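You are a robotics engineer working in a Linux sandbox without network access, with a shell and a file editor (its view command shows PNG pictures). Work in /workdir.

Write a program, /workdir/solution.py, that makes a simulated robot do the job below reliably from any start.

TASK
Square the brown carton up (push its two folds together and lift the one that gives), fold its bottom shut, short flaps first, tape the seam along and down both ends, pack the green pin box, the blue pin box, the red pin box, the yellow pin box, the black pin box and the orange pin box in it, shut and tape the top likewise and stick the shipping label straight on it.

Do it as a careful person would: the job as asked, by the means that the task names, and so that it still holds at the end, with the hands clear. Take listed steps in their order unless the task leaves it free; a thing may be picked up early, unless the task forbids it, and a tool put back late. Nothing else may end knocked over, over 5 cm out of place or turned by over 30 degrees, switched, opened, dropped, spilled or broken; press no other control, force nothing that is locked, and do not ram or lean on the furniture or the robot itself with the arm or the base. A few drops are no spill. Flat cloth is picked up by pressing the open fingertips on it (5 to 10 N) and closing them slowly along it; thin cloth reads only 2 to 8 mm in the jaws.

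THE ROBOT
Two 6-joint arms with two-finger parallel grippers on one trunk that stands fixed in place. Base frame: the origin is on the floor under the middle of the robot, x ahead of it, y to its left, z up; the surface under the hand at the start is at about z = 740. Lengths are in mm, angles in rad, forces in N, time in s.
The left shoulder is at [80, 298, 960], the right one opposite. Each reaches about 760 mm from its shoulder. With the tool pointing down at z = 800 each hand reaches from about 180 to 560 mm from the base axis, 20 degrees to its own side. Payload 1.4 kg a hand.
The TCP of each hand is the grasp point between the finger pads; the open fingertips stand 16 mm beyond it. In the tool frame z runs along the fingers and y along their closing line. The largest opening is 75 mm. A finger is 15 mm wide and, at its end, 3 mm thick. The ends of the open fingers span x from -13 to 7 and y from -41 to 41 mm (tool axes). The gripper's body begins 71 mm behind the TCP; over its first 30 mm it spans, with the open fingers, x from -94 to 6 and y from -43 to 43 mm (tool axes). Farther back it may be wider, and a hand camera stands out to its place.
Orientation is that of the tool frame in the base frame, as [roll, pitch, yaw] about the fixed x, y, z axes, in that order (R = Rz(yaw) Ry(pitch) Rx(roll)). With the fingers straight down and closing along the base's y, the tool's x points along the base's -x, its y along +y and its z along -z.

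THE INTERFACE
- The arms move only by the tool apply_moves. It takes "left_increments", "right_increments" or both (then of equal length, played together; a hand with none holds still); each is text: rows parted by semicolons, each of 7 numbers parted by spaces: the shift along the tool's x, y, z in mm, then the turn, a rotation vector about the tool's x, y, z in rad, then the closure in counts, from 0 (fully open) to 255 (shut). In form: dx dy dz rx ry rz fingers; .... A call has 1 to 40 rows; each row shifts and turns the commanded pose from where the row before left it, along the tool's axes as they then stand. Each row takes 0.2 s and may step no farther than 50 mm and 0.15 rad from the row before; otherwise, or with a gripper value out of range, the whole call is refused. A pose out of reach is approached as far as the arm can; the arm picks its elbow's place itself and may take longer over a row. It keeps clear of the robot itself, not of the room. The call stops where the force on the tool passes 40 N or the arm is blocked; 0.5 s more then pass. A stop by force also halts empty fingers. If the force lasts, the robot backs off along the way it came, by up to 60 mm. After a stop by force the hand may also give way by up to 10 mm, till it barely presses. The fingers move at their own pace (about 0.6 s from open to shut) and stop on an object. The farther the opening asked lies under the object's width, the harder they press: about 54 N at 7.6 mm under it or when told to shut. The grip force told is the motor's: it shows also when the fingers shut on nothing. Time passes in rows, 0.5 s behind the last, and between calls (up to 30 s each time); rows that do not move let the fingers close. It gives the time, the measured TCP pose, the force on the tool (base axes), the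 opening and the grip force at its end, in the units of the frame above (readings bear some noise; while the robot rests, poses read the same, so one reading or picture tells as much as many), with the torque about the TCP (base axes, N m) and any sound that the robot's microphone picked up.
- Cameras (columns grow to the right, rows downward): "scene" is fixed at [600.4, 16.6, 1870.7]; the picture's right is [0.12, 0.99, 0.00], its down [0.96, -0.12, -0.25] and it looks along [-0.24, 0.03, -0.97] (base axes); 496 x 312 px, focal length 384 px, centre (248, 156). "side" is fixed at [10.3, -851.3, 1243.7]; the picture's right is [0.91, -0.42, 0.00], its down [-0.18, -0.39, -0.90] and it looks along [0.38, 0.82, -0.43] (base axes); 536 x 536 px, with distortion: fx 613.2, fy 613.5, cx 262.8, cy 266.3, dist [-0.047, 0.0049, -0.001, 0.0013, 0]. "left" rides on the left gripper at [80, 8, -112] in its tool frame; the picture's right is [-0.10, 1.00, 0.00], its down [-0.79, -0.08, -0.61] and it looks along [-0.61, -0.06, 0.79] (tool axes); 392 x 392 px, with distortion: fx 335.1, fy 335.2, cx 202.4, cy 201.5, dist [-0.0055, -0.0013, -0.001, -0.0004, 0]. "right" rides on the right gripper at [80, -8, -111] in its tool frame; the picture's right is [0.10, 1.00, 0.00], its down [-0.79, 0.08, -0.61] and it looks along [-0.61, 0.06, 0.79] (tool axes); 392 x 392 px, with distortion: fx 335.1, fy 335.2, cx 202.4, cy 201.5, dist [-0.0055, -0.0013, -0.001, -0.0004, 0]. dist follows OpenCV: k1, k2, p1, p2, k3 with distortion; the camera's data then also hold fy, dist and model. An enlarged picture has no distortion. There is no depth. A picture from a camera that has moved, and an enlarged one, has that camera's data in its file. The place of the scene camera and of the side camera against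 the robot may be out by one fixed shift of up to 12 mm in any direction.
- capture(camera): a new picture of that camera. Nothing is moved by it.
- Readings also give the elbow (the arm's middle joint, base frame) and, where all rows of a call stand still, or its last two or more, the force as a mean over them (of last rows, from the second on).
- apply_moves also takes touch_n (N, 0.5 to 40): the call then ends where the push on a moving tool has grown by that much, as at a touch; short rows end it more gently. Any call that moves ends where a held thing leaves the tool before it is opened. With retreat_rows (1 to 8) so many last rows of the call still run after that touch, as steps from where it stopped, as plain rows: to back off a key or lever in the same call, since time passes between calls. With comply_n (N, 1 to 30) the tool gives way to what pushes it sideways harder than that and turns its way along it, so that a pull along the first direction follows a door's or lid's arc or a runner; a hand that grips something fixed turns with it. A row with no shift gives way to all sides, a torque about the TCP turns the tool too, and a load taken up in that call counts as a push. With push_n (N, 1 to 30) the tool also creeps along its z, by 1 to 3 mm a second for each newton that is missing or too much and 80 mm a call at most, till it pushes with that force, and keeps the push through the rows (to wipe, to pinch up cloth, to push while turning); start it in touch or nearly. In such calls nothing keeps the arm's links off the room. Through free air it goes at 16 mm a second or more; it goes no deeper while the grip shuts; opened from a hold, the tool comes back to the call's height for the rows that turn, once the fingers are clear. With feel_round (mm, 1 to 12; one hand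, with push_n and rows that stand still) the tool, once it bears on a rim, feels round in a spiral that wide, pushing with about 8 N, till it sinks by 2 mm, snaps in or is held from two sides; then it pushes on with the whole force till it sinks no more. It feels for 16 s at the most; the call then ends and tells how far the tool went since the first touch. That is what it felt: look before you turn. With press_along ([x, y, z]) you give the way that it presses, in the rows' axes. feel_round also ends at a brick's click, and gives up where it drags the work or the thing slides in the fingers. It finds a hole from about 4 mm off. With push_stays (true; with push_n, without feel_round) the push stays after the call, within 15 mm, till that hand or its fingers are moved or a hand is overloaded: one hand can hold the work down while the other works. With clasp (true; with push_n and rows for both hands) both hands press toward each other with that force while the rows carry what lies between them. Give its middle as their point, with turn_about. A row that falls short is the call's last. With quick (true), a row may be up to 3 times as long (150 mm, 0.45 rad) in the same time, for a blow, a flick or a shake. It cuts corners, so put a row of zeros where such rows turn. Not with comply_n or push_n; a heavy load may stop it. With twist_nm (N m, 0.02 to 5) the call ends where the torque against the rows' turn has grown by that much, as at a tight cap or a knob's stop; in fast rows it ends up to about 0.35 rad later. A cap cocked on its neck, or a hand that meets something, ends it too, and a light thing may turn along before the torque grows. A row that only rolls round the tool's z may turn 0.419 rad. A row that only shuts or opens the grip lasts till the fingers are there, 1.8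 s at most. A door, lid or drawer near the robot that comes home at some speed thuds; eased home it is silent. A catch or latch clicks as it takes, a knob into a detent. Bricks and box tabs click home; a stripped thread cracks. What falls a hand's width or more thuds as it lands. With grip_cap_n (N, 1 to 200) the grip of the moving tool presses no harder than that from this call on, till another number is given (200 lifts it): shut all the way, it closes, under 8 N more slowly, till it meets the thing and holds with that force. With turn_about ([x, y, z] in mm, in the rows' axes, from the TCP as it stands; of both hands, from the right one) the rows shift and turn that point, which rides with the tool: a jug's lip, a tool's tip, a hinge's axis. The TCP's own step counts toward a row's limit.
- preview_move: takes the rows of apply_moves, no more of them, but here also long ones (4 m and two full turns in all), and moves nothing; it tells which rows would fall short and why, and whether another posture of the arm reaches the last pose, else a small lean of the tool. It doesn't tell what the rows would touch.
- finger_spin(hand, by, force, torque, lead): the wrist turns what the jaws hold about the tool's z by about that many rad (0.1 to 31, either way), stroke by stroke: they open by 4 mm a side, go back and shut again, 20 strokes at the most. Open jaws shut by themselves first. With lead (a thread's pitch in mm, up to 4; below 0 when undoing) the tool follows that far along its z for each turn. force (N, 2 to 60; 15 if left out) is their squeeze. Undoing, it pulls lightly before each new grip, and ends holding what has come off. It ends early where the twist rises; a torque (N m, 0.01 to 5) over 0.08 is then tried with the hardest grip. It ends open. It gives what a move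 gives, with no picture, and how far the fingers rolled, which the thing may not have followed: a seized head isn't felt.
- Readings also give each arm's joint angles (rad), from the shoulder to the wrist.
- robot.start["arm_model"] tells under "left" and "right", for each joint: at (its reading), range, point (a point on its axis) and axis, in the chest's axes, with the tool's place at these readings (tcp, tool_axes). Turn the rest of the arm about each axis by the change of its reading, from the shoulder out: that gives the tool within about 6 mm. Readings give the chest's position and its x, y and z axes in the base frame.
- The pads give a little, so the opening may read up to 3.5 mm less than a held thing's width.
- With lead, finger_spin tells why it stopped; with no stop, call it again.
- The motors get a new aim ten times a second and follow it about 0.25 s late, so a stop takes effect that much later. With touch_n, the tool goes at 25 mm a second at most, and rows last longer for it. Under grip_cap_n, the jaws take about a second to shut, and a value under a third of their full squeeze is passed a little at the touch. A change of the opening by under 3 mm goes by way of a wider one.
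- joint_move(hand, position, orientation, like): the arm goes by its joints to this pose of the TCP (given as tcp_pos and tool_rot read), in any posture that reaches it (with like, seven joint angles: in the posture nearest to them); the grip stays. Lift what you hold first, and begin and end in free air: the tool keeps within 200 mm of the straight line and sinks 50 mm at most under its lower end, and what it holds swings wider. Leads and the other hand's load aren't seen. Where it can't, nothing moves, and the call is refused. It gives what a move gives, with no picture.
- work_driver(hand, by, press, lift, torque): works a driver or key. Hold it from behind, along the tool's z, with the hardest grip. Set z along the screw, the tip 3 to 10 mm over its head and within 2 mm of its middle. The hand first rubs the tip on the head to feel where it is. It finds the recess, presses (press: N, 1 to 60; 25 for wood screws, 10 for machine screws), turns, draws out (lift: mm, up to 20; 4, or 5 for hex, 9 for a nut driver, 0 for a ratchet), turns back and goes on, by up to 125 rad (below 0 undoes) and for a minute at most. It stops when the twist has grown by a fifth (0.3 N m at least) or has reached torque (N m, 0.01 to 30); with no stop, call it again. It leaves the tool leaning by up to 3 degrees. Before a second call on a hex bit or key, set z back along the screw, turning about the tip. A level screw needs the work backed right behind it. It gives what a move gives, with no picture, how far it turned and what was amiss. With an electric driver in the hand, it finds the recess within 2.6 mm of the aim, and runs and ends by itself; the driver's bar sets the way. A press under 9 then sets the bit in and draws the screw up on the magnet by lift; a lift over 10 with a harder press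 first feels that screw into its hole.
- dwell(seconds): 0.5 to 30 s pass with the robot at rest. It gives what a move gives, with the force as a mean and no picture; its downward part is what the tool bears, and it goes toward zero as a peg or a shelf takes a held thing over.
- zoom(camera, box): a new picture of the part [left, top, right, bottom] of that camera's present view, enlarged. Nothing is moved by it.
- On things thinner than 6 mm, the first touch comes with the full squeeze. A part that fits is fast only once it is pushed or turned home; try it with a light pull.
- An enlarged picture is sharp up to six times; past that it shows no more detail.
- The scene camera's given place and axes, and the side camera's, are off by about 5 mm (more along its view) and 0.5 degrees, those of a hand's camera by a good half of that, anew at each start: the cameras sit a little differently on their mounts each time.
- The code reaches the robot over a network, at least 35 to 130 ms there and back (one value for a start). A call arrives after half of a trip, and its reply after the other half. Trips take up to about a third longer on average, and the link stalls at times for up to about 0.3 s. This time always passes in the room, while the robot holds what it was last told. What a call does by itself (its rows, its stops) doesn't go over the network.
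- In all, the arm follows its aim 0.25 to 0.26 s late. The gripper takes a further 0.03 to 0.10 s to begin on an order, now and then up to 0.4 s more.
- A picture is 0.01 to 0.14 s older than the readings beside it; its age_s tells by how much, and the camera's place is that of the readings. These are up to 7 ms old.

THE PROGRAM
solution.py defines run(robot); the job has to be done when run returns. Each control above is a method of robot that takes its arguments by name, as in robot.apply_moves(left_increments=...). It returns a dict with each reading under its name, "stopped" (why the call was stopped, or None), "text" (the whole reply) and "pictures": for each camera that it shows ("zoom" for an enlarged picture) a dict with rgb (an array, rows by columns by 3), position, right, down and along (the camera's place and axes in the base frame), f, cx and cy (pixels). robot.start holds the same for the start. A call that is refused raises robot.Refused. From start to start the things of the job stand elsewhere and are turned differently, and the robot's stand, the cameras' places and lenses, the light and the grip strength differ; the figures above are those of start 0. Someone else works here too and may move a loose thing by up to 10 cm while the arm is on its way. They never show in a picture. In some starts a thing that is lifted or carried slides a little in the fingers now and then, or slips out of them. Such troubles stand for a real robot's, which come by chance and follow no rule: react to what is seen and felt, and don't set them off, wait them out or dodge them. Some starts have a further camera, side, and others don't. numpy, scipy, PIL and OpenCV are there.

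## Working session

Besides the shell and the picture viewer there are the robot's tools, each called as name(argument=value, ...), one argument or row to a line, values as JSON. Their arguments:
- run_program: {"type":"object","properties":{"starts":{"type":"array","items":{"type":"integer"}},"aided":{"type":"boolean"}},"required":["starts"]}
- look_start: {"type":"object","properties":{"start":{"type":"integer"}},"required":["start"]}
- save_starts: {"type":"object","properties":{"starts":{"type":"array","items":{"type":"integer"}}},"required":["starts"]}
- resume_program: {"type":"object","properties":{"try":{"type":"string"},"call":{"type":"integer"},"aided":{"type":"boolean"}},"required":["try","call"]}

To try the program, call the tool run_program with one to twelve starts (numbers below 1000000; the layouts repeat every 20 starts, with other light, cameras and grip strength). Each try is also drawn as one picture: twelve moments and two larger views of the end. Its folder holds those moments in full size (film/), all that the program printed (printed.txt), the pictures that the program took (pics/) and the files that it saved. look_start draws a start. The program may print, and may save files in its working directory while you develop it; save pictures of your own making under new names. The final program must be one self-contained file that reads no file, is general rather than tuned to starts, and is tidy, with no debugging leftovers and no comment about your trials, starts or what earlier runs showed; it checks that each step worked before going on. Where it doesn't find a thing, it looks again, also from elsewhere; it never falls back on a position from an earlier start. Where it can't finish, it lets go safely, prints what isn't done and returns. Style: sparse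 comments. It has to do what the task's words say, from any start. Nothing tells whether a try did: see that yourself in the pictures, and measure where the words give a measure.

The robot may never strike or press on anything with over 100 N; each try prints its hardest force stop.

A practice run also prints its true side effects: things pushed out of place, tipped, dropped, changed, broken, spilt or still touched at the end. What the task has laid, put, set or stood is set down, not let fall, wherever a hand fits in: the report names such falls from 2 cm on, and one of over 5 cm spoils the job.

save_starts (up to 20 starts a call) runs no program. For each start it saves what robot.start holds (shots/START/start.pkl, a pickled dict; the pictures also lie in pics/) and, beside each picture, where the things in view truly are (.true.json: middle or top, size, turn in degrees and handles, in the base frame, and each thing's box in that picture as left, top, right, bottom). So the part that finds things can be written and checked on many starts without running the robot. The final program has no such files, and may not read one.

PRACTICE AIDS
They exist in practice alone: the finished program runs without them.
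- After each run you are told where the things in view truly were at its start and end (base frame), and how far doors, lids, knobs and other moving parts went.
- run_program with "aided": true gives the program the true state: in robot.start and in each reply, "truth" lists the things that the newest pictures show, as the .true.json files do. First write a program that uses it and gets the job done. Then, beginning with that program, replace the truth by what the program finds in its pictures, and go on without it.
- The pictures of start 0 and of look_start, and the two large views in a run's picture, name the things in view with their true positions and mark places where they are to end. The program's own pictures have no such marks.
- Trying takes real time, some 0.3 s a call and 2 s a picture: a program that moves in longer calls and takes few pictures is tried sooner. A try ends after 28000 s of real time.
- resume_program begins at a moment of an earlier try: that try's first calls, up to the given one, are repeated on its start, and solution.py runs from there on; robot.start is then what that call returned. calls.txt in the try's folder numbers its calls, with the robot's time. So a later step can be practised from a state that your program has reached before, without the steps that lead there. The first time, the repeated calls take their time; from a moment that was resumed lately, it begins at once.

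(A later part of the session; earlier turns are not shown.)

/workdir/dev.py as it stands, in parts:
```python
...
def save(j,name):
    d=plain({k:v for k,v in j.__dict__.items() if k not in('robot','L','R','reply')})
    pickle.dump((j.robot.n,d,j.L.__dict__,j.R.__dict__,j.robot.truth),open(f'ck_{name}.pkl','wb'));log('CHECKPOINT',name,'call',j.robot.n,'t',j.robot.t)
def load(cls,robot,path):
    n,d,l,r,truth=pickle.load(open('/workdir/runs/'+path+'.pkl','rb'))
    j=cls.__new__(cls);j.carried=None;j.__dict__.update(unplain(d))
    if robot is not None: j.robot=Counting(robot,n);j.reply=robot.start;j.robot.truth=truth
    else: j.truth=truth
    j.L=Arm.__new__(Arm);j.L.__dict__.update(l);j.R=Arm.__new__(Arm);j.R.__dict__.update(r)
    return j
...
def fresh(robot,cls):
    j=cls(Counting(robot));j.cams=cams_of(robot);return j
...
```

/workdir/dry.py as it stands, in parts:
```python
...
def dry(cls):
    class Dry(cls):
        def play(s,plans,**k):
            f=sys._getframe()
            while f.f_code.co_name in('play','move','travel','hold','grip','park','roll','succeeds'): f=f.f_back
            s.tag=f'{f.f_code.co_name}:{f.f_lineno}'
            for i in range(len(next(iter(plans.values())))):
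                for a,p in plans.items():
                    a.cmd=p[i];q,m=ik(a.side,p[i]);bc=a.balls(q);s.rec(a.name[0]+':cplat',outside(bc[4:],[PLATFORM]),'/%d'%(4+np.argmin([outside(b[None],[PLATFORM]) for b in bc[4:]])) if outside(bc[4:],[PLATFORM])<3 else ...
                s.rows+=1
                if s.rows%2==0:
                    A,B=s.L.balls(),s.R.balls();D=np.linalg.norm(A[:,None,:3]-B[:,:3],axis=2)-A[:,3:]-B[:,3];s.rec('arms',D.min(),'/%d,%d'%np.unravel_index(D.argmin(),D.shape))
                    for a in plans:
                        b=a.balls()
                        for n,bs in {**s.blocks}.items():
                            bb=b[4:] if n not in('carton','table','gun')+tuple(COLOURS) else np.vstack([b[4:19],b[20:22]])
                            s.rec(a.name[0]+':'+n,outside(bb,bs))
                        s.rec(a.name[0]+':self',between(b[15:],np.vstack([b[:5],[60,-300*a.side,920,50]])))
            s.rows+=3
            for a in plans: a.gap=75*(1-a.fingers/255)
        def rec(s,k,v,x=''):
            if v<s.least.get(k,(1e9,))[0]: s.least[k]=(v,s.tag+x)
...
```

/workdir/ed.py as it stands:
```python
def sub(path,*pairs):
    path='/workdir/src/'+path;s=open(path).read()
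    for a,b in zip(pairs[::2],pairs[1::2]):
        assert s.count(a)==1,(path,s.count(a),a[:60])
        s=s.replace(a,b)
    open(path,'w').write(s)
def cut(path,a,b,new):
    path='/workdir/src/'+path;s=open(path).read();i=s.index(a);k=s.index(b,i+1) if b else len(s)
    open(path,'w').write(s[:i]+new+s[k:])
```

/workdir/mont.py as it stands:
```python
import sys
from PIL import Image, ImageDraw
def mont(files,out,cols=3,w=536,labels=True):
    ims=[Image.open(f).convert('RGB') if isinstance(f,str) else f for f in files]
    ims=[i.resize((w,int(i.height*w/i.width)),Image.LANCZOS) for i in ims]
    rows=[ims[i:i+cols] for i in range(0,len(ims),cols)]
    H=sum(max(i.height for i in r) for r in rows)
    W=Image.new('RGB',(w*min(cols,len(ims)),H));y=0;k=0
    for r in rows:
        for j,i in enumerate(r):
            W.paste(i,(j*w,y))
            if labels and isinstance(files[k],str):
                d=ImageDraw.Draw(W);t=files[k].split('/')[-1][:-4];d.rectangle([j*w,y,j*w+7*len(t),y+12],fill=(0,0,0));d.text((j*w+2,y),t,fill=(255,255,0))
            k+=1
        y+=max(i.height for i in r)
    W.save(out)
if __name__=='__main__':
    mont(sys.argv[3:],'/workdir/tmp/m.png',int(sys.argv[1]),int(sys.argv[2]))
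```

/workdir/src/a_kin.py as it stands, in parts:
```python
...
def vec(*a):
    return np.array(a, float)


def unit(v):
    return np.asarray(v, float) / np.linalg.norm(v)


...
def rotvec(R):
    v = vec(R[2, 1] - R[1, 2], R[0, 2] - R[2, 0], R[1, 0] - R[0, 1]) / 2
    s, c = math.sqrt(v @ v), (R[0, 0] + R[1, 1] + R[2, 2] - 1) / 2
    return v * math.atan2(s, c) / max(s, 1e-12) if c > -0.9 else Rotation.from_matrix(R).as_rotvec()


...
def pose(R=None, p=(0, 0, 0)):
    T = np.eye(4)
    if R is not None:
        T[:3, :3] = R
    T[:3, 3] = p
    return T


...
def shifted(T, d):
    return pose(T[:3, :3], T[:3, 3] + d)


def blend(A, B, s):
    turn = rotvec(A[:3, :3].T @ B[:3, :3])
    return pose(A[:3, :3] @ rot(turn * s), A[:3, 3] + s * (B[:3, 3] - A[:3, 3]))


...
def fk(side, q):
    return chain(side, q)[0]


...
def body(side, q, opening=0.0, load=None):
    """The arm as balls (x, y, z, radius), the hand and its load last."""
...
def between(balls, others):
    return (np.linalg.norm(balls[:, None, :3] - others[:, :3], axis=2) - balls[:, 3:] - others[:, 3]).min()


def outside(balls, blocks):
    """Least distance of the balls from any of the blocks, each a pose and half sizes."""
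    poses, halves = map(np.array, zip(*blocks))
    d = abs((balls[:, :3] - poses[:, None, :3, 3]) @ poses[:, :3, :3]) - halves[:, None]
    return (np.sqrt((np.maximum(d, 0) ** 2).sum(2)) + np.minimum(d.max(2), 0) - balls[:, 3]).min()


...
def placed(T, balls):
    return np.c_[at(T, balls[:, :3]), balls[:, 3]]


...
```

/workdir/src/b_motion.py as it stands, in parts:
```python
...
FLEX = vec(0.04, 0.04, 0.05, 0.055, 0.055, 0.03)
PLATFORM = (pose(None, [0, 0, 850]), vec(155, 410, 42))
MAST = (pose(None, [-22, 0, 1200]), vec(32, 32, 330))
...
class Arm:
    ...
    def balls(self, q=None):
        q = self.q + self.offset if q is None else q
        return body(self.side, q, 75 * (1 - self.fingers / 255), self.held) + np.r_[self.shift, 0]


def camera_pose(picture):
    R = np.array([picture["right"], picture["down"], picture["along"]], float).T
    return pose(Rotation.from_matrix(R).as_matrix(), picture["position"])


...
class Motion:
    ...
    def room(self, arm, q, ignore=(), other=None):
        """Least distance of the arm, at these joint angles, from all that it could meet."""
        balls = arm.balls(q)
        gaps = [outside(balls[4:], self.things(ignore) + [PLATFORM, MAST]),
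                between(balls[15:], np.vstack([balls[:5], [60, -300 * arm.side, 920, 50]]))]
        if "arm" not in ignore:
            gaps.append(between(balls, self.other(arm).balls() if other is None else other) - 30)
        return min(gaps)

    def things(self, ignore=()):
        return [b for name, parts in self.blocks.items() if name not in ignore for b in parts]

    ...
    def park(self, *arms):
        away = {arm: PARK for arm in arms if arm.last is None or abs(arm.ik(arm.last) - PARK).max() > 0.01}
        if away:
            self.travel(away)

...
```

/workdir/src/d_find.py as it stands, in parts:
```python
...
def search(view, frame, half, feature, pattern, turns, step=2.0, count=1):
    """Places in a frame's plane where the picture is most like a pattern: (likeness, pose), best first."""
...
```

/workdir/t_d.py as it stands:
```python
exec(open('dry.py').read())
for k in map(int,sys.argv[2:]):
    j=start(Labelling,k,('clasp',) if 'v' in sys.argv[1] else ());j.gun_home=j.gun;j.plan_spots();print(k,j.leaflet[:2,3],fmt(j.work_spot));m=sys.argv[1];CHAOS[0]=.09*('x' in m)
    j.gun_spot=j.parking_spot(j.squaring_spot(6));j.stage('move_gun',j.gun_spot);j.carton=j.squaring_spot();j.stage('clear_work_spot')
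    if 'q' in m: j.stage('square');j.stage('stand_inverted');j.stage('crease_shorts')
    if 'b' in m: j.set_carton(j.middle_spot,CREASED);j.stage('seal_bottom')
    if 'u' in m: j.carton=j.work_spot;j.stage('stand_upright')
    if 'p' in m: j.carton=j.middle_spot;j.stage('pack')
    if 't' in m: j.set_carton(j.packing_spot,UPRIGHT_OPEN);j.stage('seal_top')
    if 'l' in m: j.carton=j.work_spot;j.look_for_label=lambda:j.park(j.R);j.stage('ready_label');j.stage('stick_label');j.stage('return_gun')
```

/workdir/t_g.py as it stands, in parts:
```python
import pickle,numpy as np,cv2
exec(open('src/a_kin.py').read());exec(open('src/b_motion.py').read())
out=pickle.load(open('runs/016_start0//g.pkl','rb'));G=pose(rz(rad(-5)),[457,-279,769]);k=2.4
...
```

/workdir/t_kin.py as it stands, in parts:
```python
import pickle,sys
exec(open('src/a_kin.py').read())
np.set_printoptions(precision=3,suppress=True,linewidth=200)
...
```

```bash
cd /workdir; (timeout 550 python3 t_d.py lv 0 2 4 6 7 8 9 10 12 13 > tmp/o1 2>&1 &) ; timeout 550 python3 t_d.py lv 1 3 5 11 14 15 16 17 18 19 > tmp/o2 2>&1; sleep 5; cat tmp/o1 tmp/o2 | grep -v "ready_label\|clear_work" | cut -c1-260
```

```text
1 [583.    5.1] <380,-105,740|44.0>
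   stick_label 50s cpu1 r:label=-4@take_label:44 clasp(45,-1,0.45)
3 [545.2  28.6] <380,-105,740|44.0>
   stick_label 50s cpu1 r:label=-7@take_label:44 clasp(45,-1,0.45)
5 [544.4  31.5] <380,-105,740|44.0>
   stick_label 51s cpu1 r:label=-7@take_label:44 clasp(45,-1,0.45)
11 [580.  -43.5] <380,-105,740|44.0>
   move_gun 22s cpu0 r:wall=-14@take_gun:118
   stick_label 51s cpu1 r:label=-7@take_label:44 clasp(45,-1,0.45)
   return_gun 22s cpu0 r:wall=-14@lay_gun:126
14 [490.  -37.1] <351,-148,740|36.3>
   move_gun 22s cpu0 r:gun=3@lay_gun:130
   stick_label 50s cpu1 r:label=-6@take_label:44 clasp(52,-1,0.35)
   return_gun 22s cpu0 r:gun=3@lay_gun:130
15 [ 491.4 -119.7] <352,-146,740|36.6>
   stick_label 51s cpu1 r:label=-7@take_label:44 clasp(45,-1,0.45)
16 [580.    4.4] <380,-105,740|44.0>
   move_gun 24s cpu0 r:gun=3@lay_gun:130 r:feeder=-3@take_gun:118
   stick_label 51s cpu1 r:label=-4@take_label:44 clasp(45,-1,(-0.10))
   return_gun 24s cpu0 r:feeder=1@lay_gun:124 r:gun=3@take_gun:111
17 [651.6 -32.2] <422,-70,740|50.0>
   stick_label 49s cpu1 r:label=-4@take_label:44 clasp(45,-1,0.45)
18 [591.2 -87.9] <380,-105,740|44.0>
   stick_label 51s cpu1 r:label=-4@take_label:44 clasp(45,-1,0.45)
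19 [580.   65.9] <380,-105,740|44.0>
   stick_label 50s cpu1 r:label=-7@take_label:44 clasp(45,-1,0.45)
```

```bash
cd /workdir; cat > t_body.py <<'E'
exec(open('dev.py').read())
rng=np.random.default_rng(3)
def clear(side,q):
    b=body(side,q,75)
    return min(outside(b[4:],[PLATFORM,MAST]),between(b[11:],np.vstack([b[:5],[60,-300*side,920,50]])))
S=[]
while len(S)<700:
    side=1 if len(S)%3 else -1
    p=vec(rng.uniform(120,330),-side*rng.uniform(-80,620),rng.uniform(750,900))
    if len(S)%2: p[1]=-side*rng.uniform(130,480)
    R=rz(rng.uniform(-1.2,1.2))@ry(-rng.uniform(-.4,1.2))@rx(rng.normal(0,.2))@rz(rng.uniform(-3.14,3.14))@DOWN
    T=pose(R,p);q,m=ik(side,T)
    if m<.05 or not -48<clear(side,q)<-25: continue
    d=unit(vec(abs(rng.normal())+.5,rng.normal()*.6,rng.uniform(-.2,.8)))
    line=[shifted(T,d*s) for s in np.linspace(87,0,30)]
    Q=[ik(side,t) for t in line]
    if min(m for _,m in Q)<.05 or clear(side,Q[0][0])<28: continue
    mid=(PARK+Q[0][0])/2+vec(0,-.15,-.2,.1,0,0)
    path=list(np.linspace(PARK,mid,6)[1:])+list(np.linspace(mid,Q[0][0],6)[1:])
    if min(clear(side,q) for q in path)<25 or max(abs(ik(side,fk(side,q))[0]-q).max() for q in path)>1e-3: continue
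    S.append((side,[fk(side,q) for q in path]+line))
pickle.dump(S,open('tmp/probe.pkl','wb'))
E
time python3 t_body.py
cat > solution.py <<'E'
exec(open('/workdir/dev.py').read())
def run(robot):
    j=fresh(robot,Motion);j.park(j.L,j.R);out=[]
    for side,P in pickle.load(open('/workdir/tmp/probe.pkl','rb')):
        arm=j.R if side>0 else j.L
        rows,last=[],arm.cmd
        for T in P:
            D=inv(last)@T;rows.append(" ".join(f"{v:.5f}" for v in [*D[:3,3],*rotvec(D[:3,:3])])+" 0");last=T
        try: r=robot.preview_move(**{arm.name+'_increments':';'.join(rows)})['text']
        except robot.Refused as e: r='REFUSED '+str(e)
        out.append(r)
        if len(out)%20==0: pickle.dump(out,open('out.pkl','wb'))
        if len(out)==1: t0=time.time()
        if time.time()-t0>420: break
    pickle.dump(out,open('out.pkl','wb'))
E
```

```text
real	0m25.297s
user	0m24.962s
sys	0m0.168s
```

run_program(
  starts=[0],
  aided=true,
)

```text
start 0: the program ran to its end; ended at 38 s after 701 calls; force stops 0; side effects: none; picture: runs/051_start0/film.png
truly, at the start (base frame, mm): brown carton middle [435.0, 86.0, 742.0], turned -84.0 degrees; pin box middle [315.0, 317.0, 755.0], turned -93.0 degrees; brown carton inside top [393.0, 82.0, 823.0], turned -84.0 degrees; pin box middle [355.0, 459.0, 755.0], turned -163.0 degrees; pin box middle [396.0, 262.0, 755.0], turned -49.0 degrees; pin box middle [507.0, 438.0, 755.0], turned -114.0 degrees; pin box middle [525.0, 305.0, 755.0], turned -119.0 degrees; pin box middle [601.0, 437.0, 755.0], turned -71.0 degrees; shipping label middle [326.0, -472.0, 815.0], turned -85.0 degrees; brown carton front bottom flap middle [347.0, 78.0, 742.0], turned to 0.0 degrees (shut 90.0, open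 0.0); brown carton left bottom flap middle [347.0, 108.0, 748.0], turned to 0.0 degrees (shut 90.0, open 0.0); brown carton back bottom flap middle [362.0, -81.0, 751.0], turned to 0.0 degrees (shut 90.0, open 0.0); brown carton right bottom flap middle [369.0, -111.0, 745.0], turned to -0.0 degrees (shut 90.0, open 0.0); brown carton left wall middle [432.0, 116.0, 748.0], turned to 2.0 degrees (shut 90.0, open 0.0); brown carton back wall middle [451.0, -73.0, 751.0], turned to 178.0 degrees (shut 90.0, open 0.0); brown carton right wall middle [454.0, -103.0, 745.0], turned to 2.0 degrees (shut 90.0, open 0.0)
truly, at the end (base frame, mm): brown carton middle [435.0, 86.0, 742.0], turned -84.0 degrees; pin box middle [315.0, 317.0, 755.0], turned -93.0 degrees; brown carton inside top [393.0, 82.0, 823.0], turned -84.0 degrees; pin box middle [355.0, 459.0, 755.0], turned -163.0 degrees; pin box middle [396.0, 262.0, 755.0], turned -49.0 degrees; pin box middle [507.0, 438.0, 755.0], turned -114.0 degrees; pin box middle [525.0, 305.0, 755.0], turned -119.0 degrees; pin box middle [601.0, 437.0, 755.0], turned -71.0 degrees; shipping label middle [326.0, -472.0, 815.0], turned -85.0 degrees; label feeder middle [352.0, -469.0, 777.0], turned -85.0 degrees
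truly, parts that move: brown carton front bottom flap turns from 90 (shut) to 0 (open) degrees: 0 at the start, 0 to 0 on the way, 0 at the end; brown carton left bottom flap turns from 90 (shut) to 0 (open) degrees: 0 at the start, 0 to 0 on the way, 0 at the end; brown carton back bottom flap turns from 90 (shut) to 0 (open) degrees: 0 at the start, 0 to 0 on the way, 0 at the end; brown carton right bottom flap turns from 90 (shut) to 0 (open) degrees: -0 at the start, -0 to -0 on the way, -0 at the end; brown carton left wall turns from 90 (shut) to 0 (open) degrees: 2 at the start, 2 to 2 on the way, 2 at the end; brown carton back wall turns from 90 (shut) to 0 (open) degrees: 178 at the start, 178 to 178 on the way, 178 at the end; brown carton right wall turns from 90 (shut) to 0 (open) degrees: 2 at the start, 2 to 2 on the way, 2 at the end
```

```bash
cd /workdir; d=$(ls -d runs/05[1-9]*| tail -1); echo $d; python3 -c "
import pickle
o=pickle.load(open('$d/out.pkl','rb'));print(len(o))
for t in o[:4]: print(t[:900]);print('--')"
```

```text
runs/051_start0
700
left hand would fall short: row 25, 26, 27, 28, 29, 30, 31, 32, 33, 34, 35, 36, 37, 38, 39, 40 (row 25: the arm would meet the robot's body; short by 3.0 mm and 0.0 rad; no clear posture reaches the last pose from here)
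--
right hand would fall short: row 36, 37, 38, 39, 40 (row 36: the arm would meet the robot's body; short by 3.0 mm and 0.0 rad; no clear posture reaches the last pose from here; it does with the tool turned by [-0.14, 0.14, -0.175] rad about the base axes)
--
right hand would fall short: row 22, 23, 24, 25, 26, 27, 28, 29, 30, 31, 32, 33, 34, 35, 36, 37, 38, 39, 40 (row 22: the arm would meet the robot's body; short by 4.0 mm and 0.0 rad; no clear posture reaches the last pose from here; it does with the tool turned by [0.017, 0.506, -0.105] rad about the base axes)
--
left hand would fall short: row 40 (row 40: the arm would meet the robot's body; short by 6.0 mm and 0.0 rad; no clear posture reaches the last pose from here; it does with the tool turned by [-0.244, 0.07, 0.035] rad about the base axes)
--
```

```bash
cd /workdir; cat > t_body2.py <<'E'
exec(open('dev.py').read())
import re,collections
S=pickle.load(open('tmp/probe.pkl','rb'));O=pickle.load(open('runs/051_start0/out.pkl','rb'))
why=collections.Counter();B=[];free=[]
for (side,P),t in zip(S,O):
    m=re.search(r'\(row (\d+): ([^;]*);',t)
    if not m: why[t[:60]]+=1;free.append((side,ik(side,P[-1])[0]));continue
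    n=int(m.group(1));why[m.group(2),n<=11]+=1
    if n>11 and 'body' in m.group(2): B.append((side,ik(side,blend(P[n-2],P[n-1],.5))[0]))
print(why);pickle.dump((B,free),open('tmp/bound.pkl','wb'))
G=collections.defaultdict(list)
for side,q in B:
    b=body(side,q,75)
    c={}
    for i in range(4,len(b)):
        c['plat',i]=outside(b[i:i+1],[PLATFORM]);c['mast',i]=outside(b[i:i+1],[MAST])
        if i>=11: c['arm',i]=between(b[i:i+1],b[:5]);c['base',i]=between(b[i:i+1],np.array([[60,-300*side,920,50.]]))
    k=min(c,key=c.get);G[k].append(c[k])
for k in sorted(G): print(k,len(G[k]),np.percentile(G[k],[0,10,50,90,100]))
print(len(free),np.percentile([min(outside(body(s,q,75)[4:],[PLATFORM,MAST]),99) for s,q in free],[0,10,50,90,100]))
E
python3 t_body2.py
```

```text
Counter({("the arm would meet the robot's body", False): 620, 'every row is in reach': 77, ("the arm would meet the robot's body", True): 3})
('arm', 14) 2 [-6.7 -6.6 -6.4 -6.3 -6.2]
('arm', 15) 1 [17.7 17.7 17.7 17.7 17.7]
('arm', 16) 1 [-2. -2. -2. -2. -2.]
('arm', 17) 1 [-3.6 -3.6 -3.6 -3.6 -3.6]
('arm', 21) 25 [-7.5 -4.6  1.4 11.1 19.2]
('arm', 23) 1 [25.7 25.7 25.7 25.7 25.7]
('base', 21) 2 [-7.5 -7.5 -7.2 -7.  -6.9]
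('plat', 10) 1 [11.9 11.9 11.9 11.9 11.9]
('plat', 11) 3 [-19.2 -16.4  -5.5   8.6  12.1]
('plat', 13) 8 [-27.  -26.6  -6.7   2.5   8.7]
('plat', 14) 42 [-32.2 -26.2 -10.6   7.2  19.1]
('plat', 15) 91 [-27.2 -11.9  11.7  28.6  34.2]
('plat', 16) 35 [-1.   1.6 12.1 23.5 27.6]
('plat', 17) 7 [-17.  -11.6   2.5  15.9  16.2]
('plat', 19) 2 [-9.  -7.8 -3.2  1.4  2.6]
('plat', 20) 1 [-8.1 -8.1 -8.1 -8.1 -8.1]
('plat', 21) 125 [-40.5 -24.3  -1.5   8.1  16.3]
('plat', 22) 53 [-32.8 -28.6   4.6  11.8  25.5]
('plat', 23) 81 [-14.6  -4.8   6.7  22.1  29.1]
('plat', 24) 61 [-33.7 -22.    6.9  11.5  17.7]
('plat', 25) 77 [-18.8  -8.4   4.2  20.7  31.9]
77 [-39.  -33.2 -29.2 -25.5 -25.1]
```

```bash
cd /workdir; cat > t_body3.py <<'E'
exec(open('dev.py').read())
B,free=pickle.load(open('tmp/bound.pkl','rb'))
im=np.full((900,1000,3),255,np.uint8)
for side,q in B:
    b=body(side,q,75);c=[outside(b[i:i+1],[PLATFORM]) for i in range(4,len(b))];i=int(np.argmin(c))+4;v=min(c)
    if between(b[11:],b[:5])<v: continue
    p=b[i];y=-side*p[1]
    col=(int(np.clip(v*10,0,255)),int(np.clip(160-abs(v)*8,0,255)),int(np.clip(-v*10,0,255)))
    cv2.circle(im,(int(200+y*1.3),int(450-(p[0]-60)*2.2)),4,col,-1)
    cv2.circle(im,(int(200+y*1.3),int(890-(p[2]-740)*1.6)),4,col,-1)
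for y in range(-100,601,100): cv2.line(im,(int(200+y*1.3),0),(int(200+y*1.3),900),(200,200,200));cv2.putText(im,str(y),(int(200+y*1.3),12),0,.4,0)
for x in range(60,261,50): cv2.putText(im,'x%d'%x,(0,int(450-(x-60)*2.2)),0,.4,0)
for z in range(750,1001,50): cv2.putText(im,'z%d'%z,(0,int(890-(z-740)*1.6)),0,.4,0)
Image.fromarray(im).save('tmp/a.png')
E
python3 t_body3.py
```

```text
(no output)
```

View /workdir/tmp/a.png

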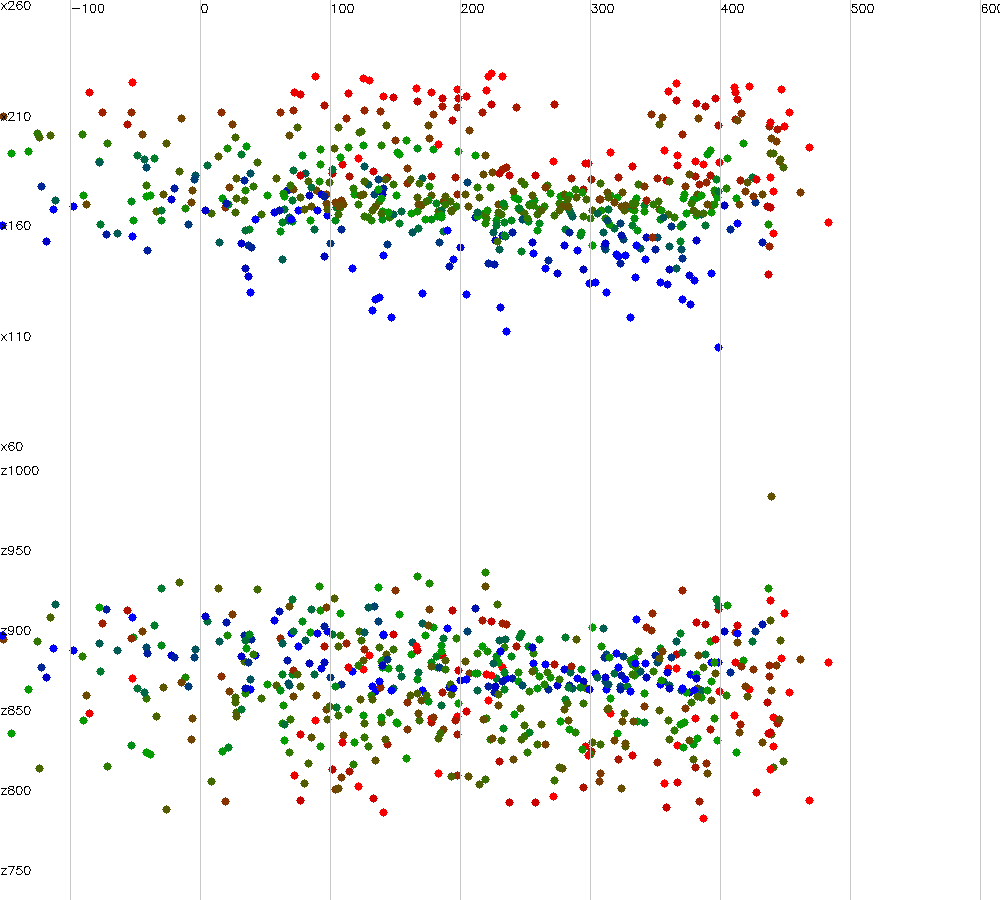

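```bash
cd /workdir; cat > t_body4.py <<'E'
exec(open('dev.py').read())
B,free=pickle.load(open('tmp/bound.pkl','rb'))
def prep(L):
    out=[]
    for side,q in L:
        b=body(side,q,75);T=fk(side,q);out.append((side,b,T))
    return np.array([o[0] for o in out]),np.array([o[1] for o in out]),np.array([o[2] for o in out])
s,b,T=prep(B);sf,bf,Tf=prep(free)
def boxd(c,lo,hi):
    d=np.maximum(lo-c,c-hi);return np.sqrt((np.maximum(d,0)**2).sum(-1))+np.minimum(d.max(-1),0)
def dist(x,s,b,T,parts=False):
    c=b[:,:,:3]*np.c_[np.ones(len(s)),-s,np.ones(len(s))][:,None];r=b[:,:,3]+x[8:34]
    plat=boxd(c[:,4:],vec(-155,-x[1],x[2]),vec(x[0],x[1],x[3]))-r[:,4:]
    rad_=np.hypot(c[:,11:,0]-60,c[:,11:,1]-300)-x[4];dz=c[:,11:,2]-x[5]
    base=np.hypot(np.maximum(rad_,0),np.maximum(dz,0))+np.minimum(np.maximum(rad_,dz),0)-r[:,11:]
    arm=(np.linalg.norm(c[:,11:,None]-c[:,None,:6],axis=3)-r[:,11:,None]-x[6]).min(2)
    if parts: return plat,base,arm
    return np.minimum(np.minimum(plat.min(1),base.min(1)),arm.min(1))
x0=np.r_[170,420,760,865,55,960,40,0,np.zeros(26)]
def res(x): return np.r_[dist(x,s,b,T),np.minimum(dist(x,sf,bf,Tf),0),(x[8:])*.15,(x-x0)[:8]*.02]
r=least_squares(res,x0,loss='soft_l1',f_scale=2);x=r.x
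print(x[:8],x[8:]);d=dist(x,s,b,T);print(np.percentile(d,[0,2,10,50,90,98,100]))
P,Ba,A=dist(x,s,b,T,True)
import collections;G=collections.defaultdict(list)
for p,ba,a,v in zip(P,Ba,A,d):
    k=('plat',p.argmin()+4) if p.min()==v else ('base',ba.argmin()+11) if ba.min()==v else ('arm',a.argmin()+11);G[k].append(v)
for k in sorted(G): print(k,len(G[k]),np.percentile(G[k],[0,10,50,90,100]))
E
python3 t_body4.py
```

```text
[160.3 426.9 784.1 855.9  48.9 981.8  44.9   0. ] [ 0.   0.   0.   0.   0.  -0.  -0.   0.  -0.  -0.  -0.   9.8  0.9  1.5 -9.3 13.6  7.3 -4.4  0.  -0.   6.1 -3.9  2.2  8.3  3.6 11.3]
[-30.3 -16.1  -6.4   0.1   9.2  14.8  19.9]
('arm', np.int64(14)) 1 [-1.9 -1.9 -1.9 -1.9 -1.9]
('arm', np.int64(15)) 4 [-6.7 -5.  -0.7  9.2 13.4]
('arm', np.int64(16)) 15 [-18.9 -12.1  -0.9  11.8  13. ]
('arm', np.int64(21)) 25 [-8.6 -6.4  0.3  6.5 11.4]
('arm', np.int64(23)) 1 [12.5 12.5 12.5 12.5 12.5]
('arm', np.int64(25)) 2 [ 2.4  3.8  9.4 15.  16.4]
('base', np.int64(21)) 2 [-2.  -0.9  3.7  8.3  9.5]
('plat', np.int64(11)) 3 [-1.8 -1.4  0.6  1.   1.1]
('plat', np.int64(13)) 8 [-8.8 -3.9 -0.1  2.8  3.6]
('plat', np.int64(14)) 11 [-1.7 -1.2 -0.2  4.9  6. ]
('plat', np.int64(15)) 114 [-30.3 -15.9   0.8  13.6  19.2]
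('plat', np.int64(16)) 22 [-16.   -9.1   2.   10.5  11.4]
('plat', np.int64(17)) 1 [0.2 0.2 0.2 0.2 0.2]
('plat', np.int64(20)) 3 [0.1 0.5 2.  6.1 7.2]
('plat', np.int64(21)) 106 [-8.8 -4.7 -0.3  7.7 15.7]
('plat', np.int64(22)) 68 [-8.9 -4.6  0.4  2.9  6.2]
('plat', np.int64(23)) 68 [-10.   -6.1  -0.3   9.9  18.2]
('plat', np.int64(24)) 77 [-5.4 -2.9 -0.2  2.9 11.1]
('plat', np.int64(25)) 89 [-12.7  -6.    0.1   8.8  19.9]
```

```bash
cd /workdir; cat > t_body5.py <<'E'
exec(open('dev.py').read())
B,free=pickle.load(open('tmp/bound.pkl','rb'))
S=pickle.load(open('tmp/probe.pkl','rb'))
def prep(L):
    return np.array([s for s,q in L]),np.array([body(s,q,75)[:15] for s,q in L]),np.array([fk(s,q) for s,q in L])
D=prep(B);F=prep(free)
def boxd(c,lo,hi):
    d=np.maximum(lo-c,c-hi);return np.sqrt((np.maximum(d,0)**2).sum(-1))+np.minimum(d.max(-1),0)
H0=np.array([[-68,0,-90,44],[-20,0,-90,44],[-44,0,-135,40],[-90,0,-70,20],[-95,0,-120,25],[40,0,-110,10],[87,0,-120,20],[70,0,-95,15],
  [-2,39,10,6],[-10,41,-25,12],[-70,38,-75,15],[-30,40,-70,15]],float)
def hand(x):
    H=x[12:].reshape(-1,4).copy();H[:8,1]=0
    return np.vstack([H,H[8:]*[1,-1,1,1]])
def dist(x,D,parts=False):
    s,b,T=D;H=hand(x)
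    c=np.concatenate([b[:,:,:3],H[:,:3]@T[:,:3,:3].transpose(0,2,1)+T[:,None,:3,3]],1)*np.c_[np.ones(len(s)),-s,np.ones(len(s))][:,None]
    r=np.r_[b[0,:,3]+np.r_[np.zeros(11),x[8:12]],H[:,3]]
    plat=boxd(c[:,4:],vec(-155,-x[1],x[2]),vec(x[0],x[1],x[3]))-r[4:]
    base=np.linalg.norm(c[:,11:]-[60,300,x[5]],axis=2)-x[4]-r[11:]
    arm=(np.linalg.norm(c[:,11:,None]-c[:,None,:5],axis=3)-r[11:,None]-x[6]).min(2)
    if parts: return plat,base,arm
    return np.minimum(np.minimum(plat.min(1),base.min(1)),arm.min(1))
x0=np.r_[160,427,784,856,50,920,45,0,np.zeros(4),H0.ravel()]
def res(x): return np.r_[dist(x,D),np.minimum(dist(x,F),0),(x-x0)*.06]
x=x0
for it in range(3):
    x=least_squares(res,x,loss='soft_l1',f_scale=(6,3,2)[it],max_nfev=40).x
print(x[:12]);print(x[12:].reshape(-1,4));d=dist(x,D);print(np.percentile(d,[0,2,10,50,90,98,100]))
P,Ba,A=dist(x,D,True)
import collections;G=collections.defaultdict(list)
for p,ba,a,v in zip(P,Ba,A,d):
    k=('plat',int(p.argmin())-11) if p.min()==v else ('base',int(ba.argmin())-4) if ba.min()==v else ('arm',int(a.argmin())-4);G[k].append(v)
for k in sorted(G): print(k,len(G[k]),np.percentile(G[k],[0,10,50,90,100]))
E
time python3 t_body5.py
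```

```text
[161.3 428.6 793.5 855.9  37.4 922.6  46.2  -0.    2.    9.    0.6  -9. ]
[[ -51.7   -0.   -72.3   43.4]
 [ -24.9    0.   -83.9   40.2]
 [ -43.4   -0.  -139.4   31. ]
 [ -79.5   -0.   -69.9    8.2]
 [ -88.6   -0.  -113.    10.8]
 [  40.     0.  -110.    10. ]
 [  81.3   -0.  -121.    18.9]
 [  70.    -0.  -101.6    5.4]
 [  -1.    34.5    9.2   10.5]
 [ -18.    26.1  -31.9   32.4]
 [ -80.2   47.3  -61.9   18.9]
 [  -8.1   43.4  -55.6   23.4]]
[-13.5  -6.1  -3.2   0.    3.4   7.   11.4]
('arm', -1) 2 [-3.9 -3.9 -3.7 -3.5 -3.4]
('arm', 2) 2 [-3.1 -2.9 -2.1 -1.3 -1.2]
('arm', 6) 26 [-13.5  -6.5  -0.1   6.3  11.4]
('arm', 10) 2 [1.1 1.2 1.4 1.6 1.6]
('arm', 11) 5 [-4.4 -3.5 -0.   2.9  2.9]
('arm', 14) 1 [0.8 0.8 0.8 0.8 0.8]
('arm', 15) 6 [-1.  -0.6  2.3  5.8  7.5]
('base', 14) 1 [-0.1 -0.1 -0.1 -0.1 -0.1]
('plat', -3) 3 [-1.5 -1.1  0.4  0.9  1. ]
('plat', -2) 8 [-8.6 -3.8 -0.1  2.8  3.6]
('plat', -1) 15 [-2.5 -2.4 -0.2  3.6  4.8]
('plat', 0) 3 [-3.2 -2.5  0.3  4.3  5.3]
('plat', 1) 2 [-1.2 -0.5  2.2  4.8  5.5]
('plat', 2) 8 [-1.1 -0.6 -0.   1.6  3.7]
('plat', 4) 4 [-2.6 -2.   0.   2.3  2.9]
('plat', 6) 98 [-10.5  -5.5   0.    6.5  10.2]
('plat', 7) 4 [-2.3 -1.2  1.9  3.3  3.7]
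('plat', 8) 89 [-2.5 -1.5  0.4  2.2  6.6]
('plat', 9) 39 [-5.7 -3.9  0.8  4.4 10.3]
('plat', 10) 47 [-4.8 -2.6 -0.1  1.7  5.6]
('plat', 11) 44 [-5.  -2.4 -0.2  2.9  5.2]
('plat', 12) 80 [-9.  -2.8 -0.5  2.1  4. ]
('plat', 13) 38 [-6.3 -3.7 -1.   3.3  8.4]
('plat', 14) 40 [-5.5 -2.4 -0.1  2.1  8.1]
('plat', 15) 53 [-5.7 -3.7  0.2  1.8  4.5]
real	1m28.571s
user	1m20.313s
sys	0m17.629s
```

```bash
cd /workdir
cat > tmp/e.py <<'E'
exec(open('/workdir/ed.py').read())
sub('a_kin.py','''
LINKS = ''','''# The hand as the robot itself keeps it clear of its body.
HULL = np.array([[-52, 0, -72, 43], [-25, 0, -84, 40], [-43, 0, -139, 31], [-89, 0, -113, 11], [81, 0, -121, 19]]
                + [[x, s * y, z, r] for s in (-1, 1)
                   for x, y, z, r in ((-1, 35, 9, 10), (-18, 26, -32, 32), (-80, 47, -62, 19), (-8, 43, -56, 23))], float)
LINKS = ''')
sub('b_motion.py','PLATFORM = (pose(None, [0, 0, 850]), vec(155, 410, 42))','PLATFORM = (pose(None, [0, 0, 825]), vec(161, 428, 31))',
'''        return body(self.side, q, 75 * (1 - self.fingers / 255), self.held) + np.r_[self.shift, 0]
''','''        return body(self.side, q, 75 * (1 - self.fingers / 255), self.held) + np.r_[self.shift, 0]

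    def own_room(self, q):
        """How far the arm is, at these motor angles, from where the robot refuses to go nearer to itself."""
        links, hull = body(self.side, q)[:15], placed(fk(self.side, q), HULL)
        return min(outside(np.vstack([links[4:], hull]), [PLATFORM]), between(hull, links[:5]) - 6)
''',
'''        gaps = [outside(balls[4:], self.things(ignore) + [PLATFORM, MAST]),
                between(balls[15:], np.vstack([balls[:5], [60, -300 * arm.side, 920, 50]]))]
''','''        gaps = [outside(balls[4:], self.things(ignore) + [MAST]), arm.own_room(q - arm.offset) - 5]
        if arm.held is not None:
            load = balls[-len(arm.held):]
            gaps += [outside(load, [PLATFORM]) + 10, between(load, np.vstack([balls[:5], [60, -300 * arm.side, 900, 50]]))]
''')
E
python3 tmp/e.py
python3 - <<'E'
s=open('/workdir/dry.py').read()
a=s.index("s.rec(a.name[0]+':cplat'");b=s.index("s.rec(a.name[0]+':cmast'")
s=s[:a]+"s.rec(a.name[0]+':own',a.own_room(q)-3);"+s[b:]
s=s.replace("""                        s.rec(a.name[0]+':self',between(b[15:],np.vstack([b[:5],[60,-300*a.side,920,50]])))
""","")
open('/workdir/dry.py','w').write(s)
E
cat > all20.sh <<'E'
#!/bin/bash
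# all20.sh MODES [layouts]
cd /workdir; m=$1; shift; L=(${@:-0 1 2 3 4 5 6 7 8 9 10 11 12 13 14 15 16 17 18 19}); A=(); B=()
for i in ${!L[@]}; do if ((i%2)); then B+=(${L[$i]}); else A+=(${L[$i]}); fi; done
export OMP_NUM_THREADS=1 OPENBLAS_NUM_THREADS=1
python3 t_d.py $m ${A[@]} > tmp/o1 2>&1 & python3 t_d.py $m ${B[@]} > tmp/o2 2>&1; wait; cat tmp/o1 tmp/o2
E
chmod +x all20.sh; time ./all20.sh lv | grep -v "ready_label\|clear_work" | cut -c1-200 | paste -s -d' ' | sed 's/ \([0-9]* \[\)/\n\1/g; s/  */ /g'
```

```text
0 [588.7 40.3] <380,-105,740|44.0> stick_label 49s cpu1 r:label=-7@take_label:44 clasp(45,-1,0.45)
2 [475. -18.] <336,-169,740|32.9> move_gun 22s cpu0 r:label=3@lay_gun:124 stick_label 51s cpu1 r:label=-4@take_label:44 clasp(45,-1,(0.03)) return_gun 22s cpu1 r:gun=3@lay_gun:130
4 [471. -64.9] <332,-175,740|32.0> stick_label 52s cpu1 r:label=-7@take_label:44 clasp(45,-1,0.45)
6 [ 487.4 -137.2] <348,-152,740|35.6> stick_label 50s cpu1 r:label=-7@take_label:44 clasp(45,-1,(0.19))
8 [595. 32.8] <380,-105,740|44.0> stick_label 52s cpu2 r:label=-7@take_label:44 clasp(45,-1,(0.36))
10 [487. -98.2] <348,-153,740|35.5> stick_label 51s cpu1 r:label=-7@take_label:44 clasp(45,-1,0.45)
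12 [540.4 82.7] <380,-105,740|44.0> stick_label 49s cpu1 r:label=-4@take_label:44 clasp(45,-1,0.45)
14 [490. -37.1] <351,-148,740|36.3> move_gun 22s cpu0 r:gun=3@lay_gun:130 stick_label 50s cpu1 r:label=-4@take_label:44 clasp(45,-1,0.45) return_gun 22s cpu0 r:gun=3@lay_gun:130
16 [580. 4.4] <380,-105,740|44.0> move_gun 24s cpu1 r:gun=3@lay_gun:130 r:feeder=-3@take_gun:118 stick_label 51s cpu1 r:label=-4@take_label:44 clasp(45,-1,(-0.10)) return_gun 24s cpu0 r:feeder=1@lay_gun:124 r:gun=3@take_gun:111
18 [591.2 -87.9] <380,-105,740|44.0> stick_label 51s cpu1 r:label=-4@take_label:44 clasp(45,-1,0.45)
1 [583. 5.1] <380,-105,740|44.0> stick_label 50s cpu1 r:label=-4@take_label:44 clasp(45,-1,0.45)
3 [545.2 28.6] <380,-105,740|44.0> stick_label 50s cpu1 r:label=-7@take_label:44 clasp(45,-1,0.45)
5 [544.4 31.5] <380,-105,740|44.0> stick_label 51s cpu1 r:label=-7@take_label:44 clasp(45,-1,0.45)
7 [535. -88.7] <380,-105,740|44.0> stick_label 49s cpu1 r:label=-7@take_label:44 clasp(45,-1,0.45)
9 [471.6 79.2] <333,-174,740|32.1> move_gun 26s cpu1 r:own=-1@take_gun:111 r:gun=3@lay_gun:130 stick_label 49s cpu1 r:own=-5@take_label:44 r:feeder=2@take_label:42 r:label=-4@take_label:44 clasp(67,-1,(-1.21)) return_gun 26s cpu1 r:own=-1@lay_gun:128 r:gun=3@lay_gun:130
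11 [580. -43.5] <380,-105,740|44.0> move_gun 22s cpu0 r:wall=-14@take_gun:118 stick_label 51s cpu1 r:label=-7@take_label:44 clasp(45,-1,0.45) return_gun 22s cpu0 r:wall=-14@lay_gun:126
13 [520. 82.2] <380,-105,740|44.0> stick_label 52s cpu1 r:label=-6@take_label:44 clasp(52,-1,0.35)
15 [ 491.4 -119.7] <352,-146,740|36.6> stick_label 51s cpu1 r:label=-7@take_label:44 clasp(45,-1,0.45)
17 [651.6 -32.2] <422,-70,740|50.0> stick_label 49s cpu1 r:label=-4@take_label:44 clasp(45,-1,0.45)
19 [580. 65.9] <380,-105,740|44.0> stick_label 50s cpu1 r:label=-7@take_label:44 clasp(45,-1,0.45)
real	1m46.013s
user	3m24.357s
sys	0m0.252s
```

```bash
cd /workdir; find . -name "*leaf*" | head; ls runs/045_start0 runs/001_start0 runs/002_start0 2>/dev/null | head -60
```

```text
runs/002_start0:
calls.txt
card.png
card1.png
card2.png
card3.png
carton.png
film.png
gun.png
gun2.png
gunS.png
gunS2.png
lab.png
printed.txt
solution.py

runs/045_start0:
calls.txt
ck_calibrate.pkl
ck_label.pkl
ck_shut.pkl
film.png
log.txt
printed.txt
s01_before_side.png
s02_hand.png
s03_in_side.png
s04_shut_side.png
s05_peel_side.png
s06_peel_side.png
s07_up_side.png
s08_hand.png
s09_p25_side.png
s10_p75_side.png
solution.py
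```

```bash
cd /workdir; python3 mont.py 2 700 runs/002_start0/card.png runs/002_start0/lab.png; cp tmp/m.png tmp/a.png; python3 mont.py 4 380 runs/045_start0/s0[3-9]*.png runs/045_start0/s10*.png
```

```text
(no output)
```

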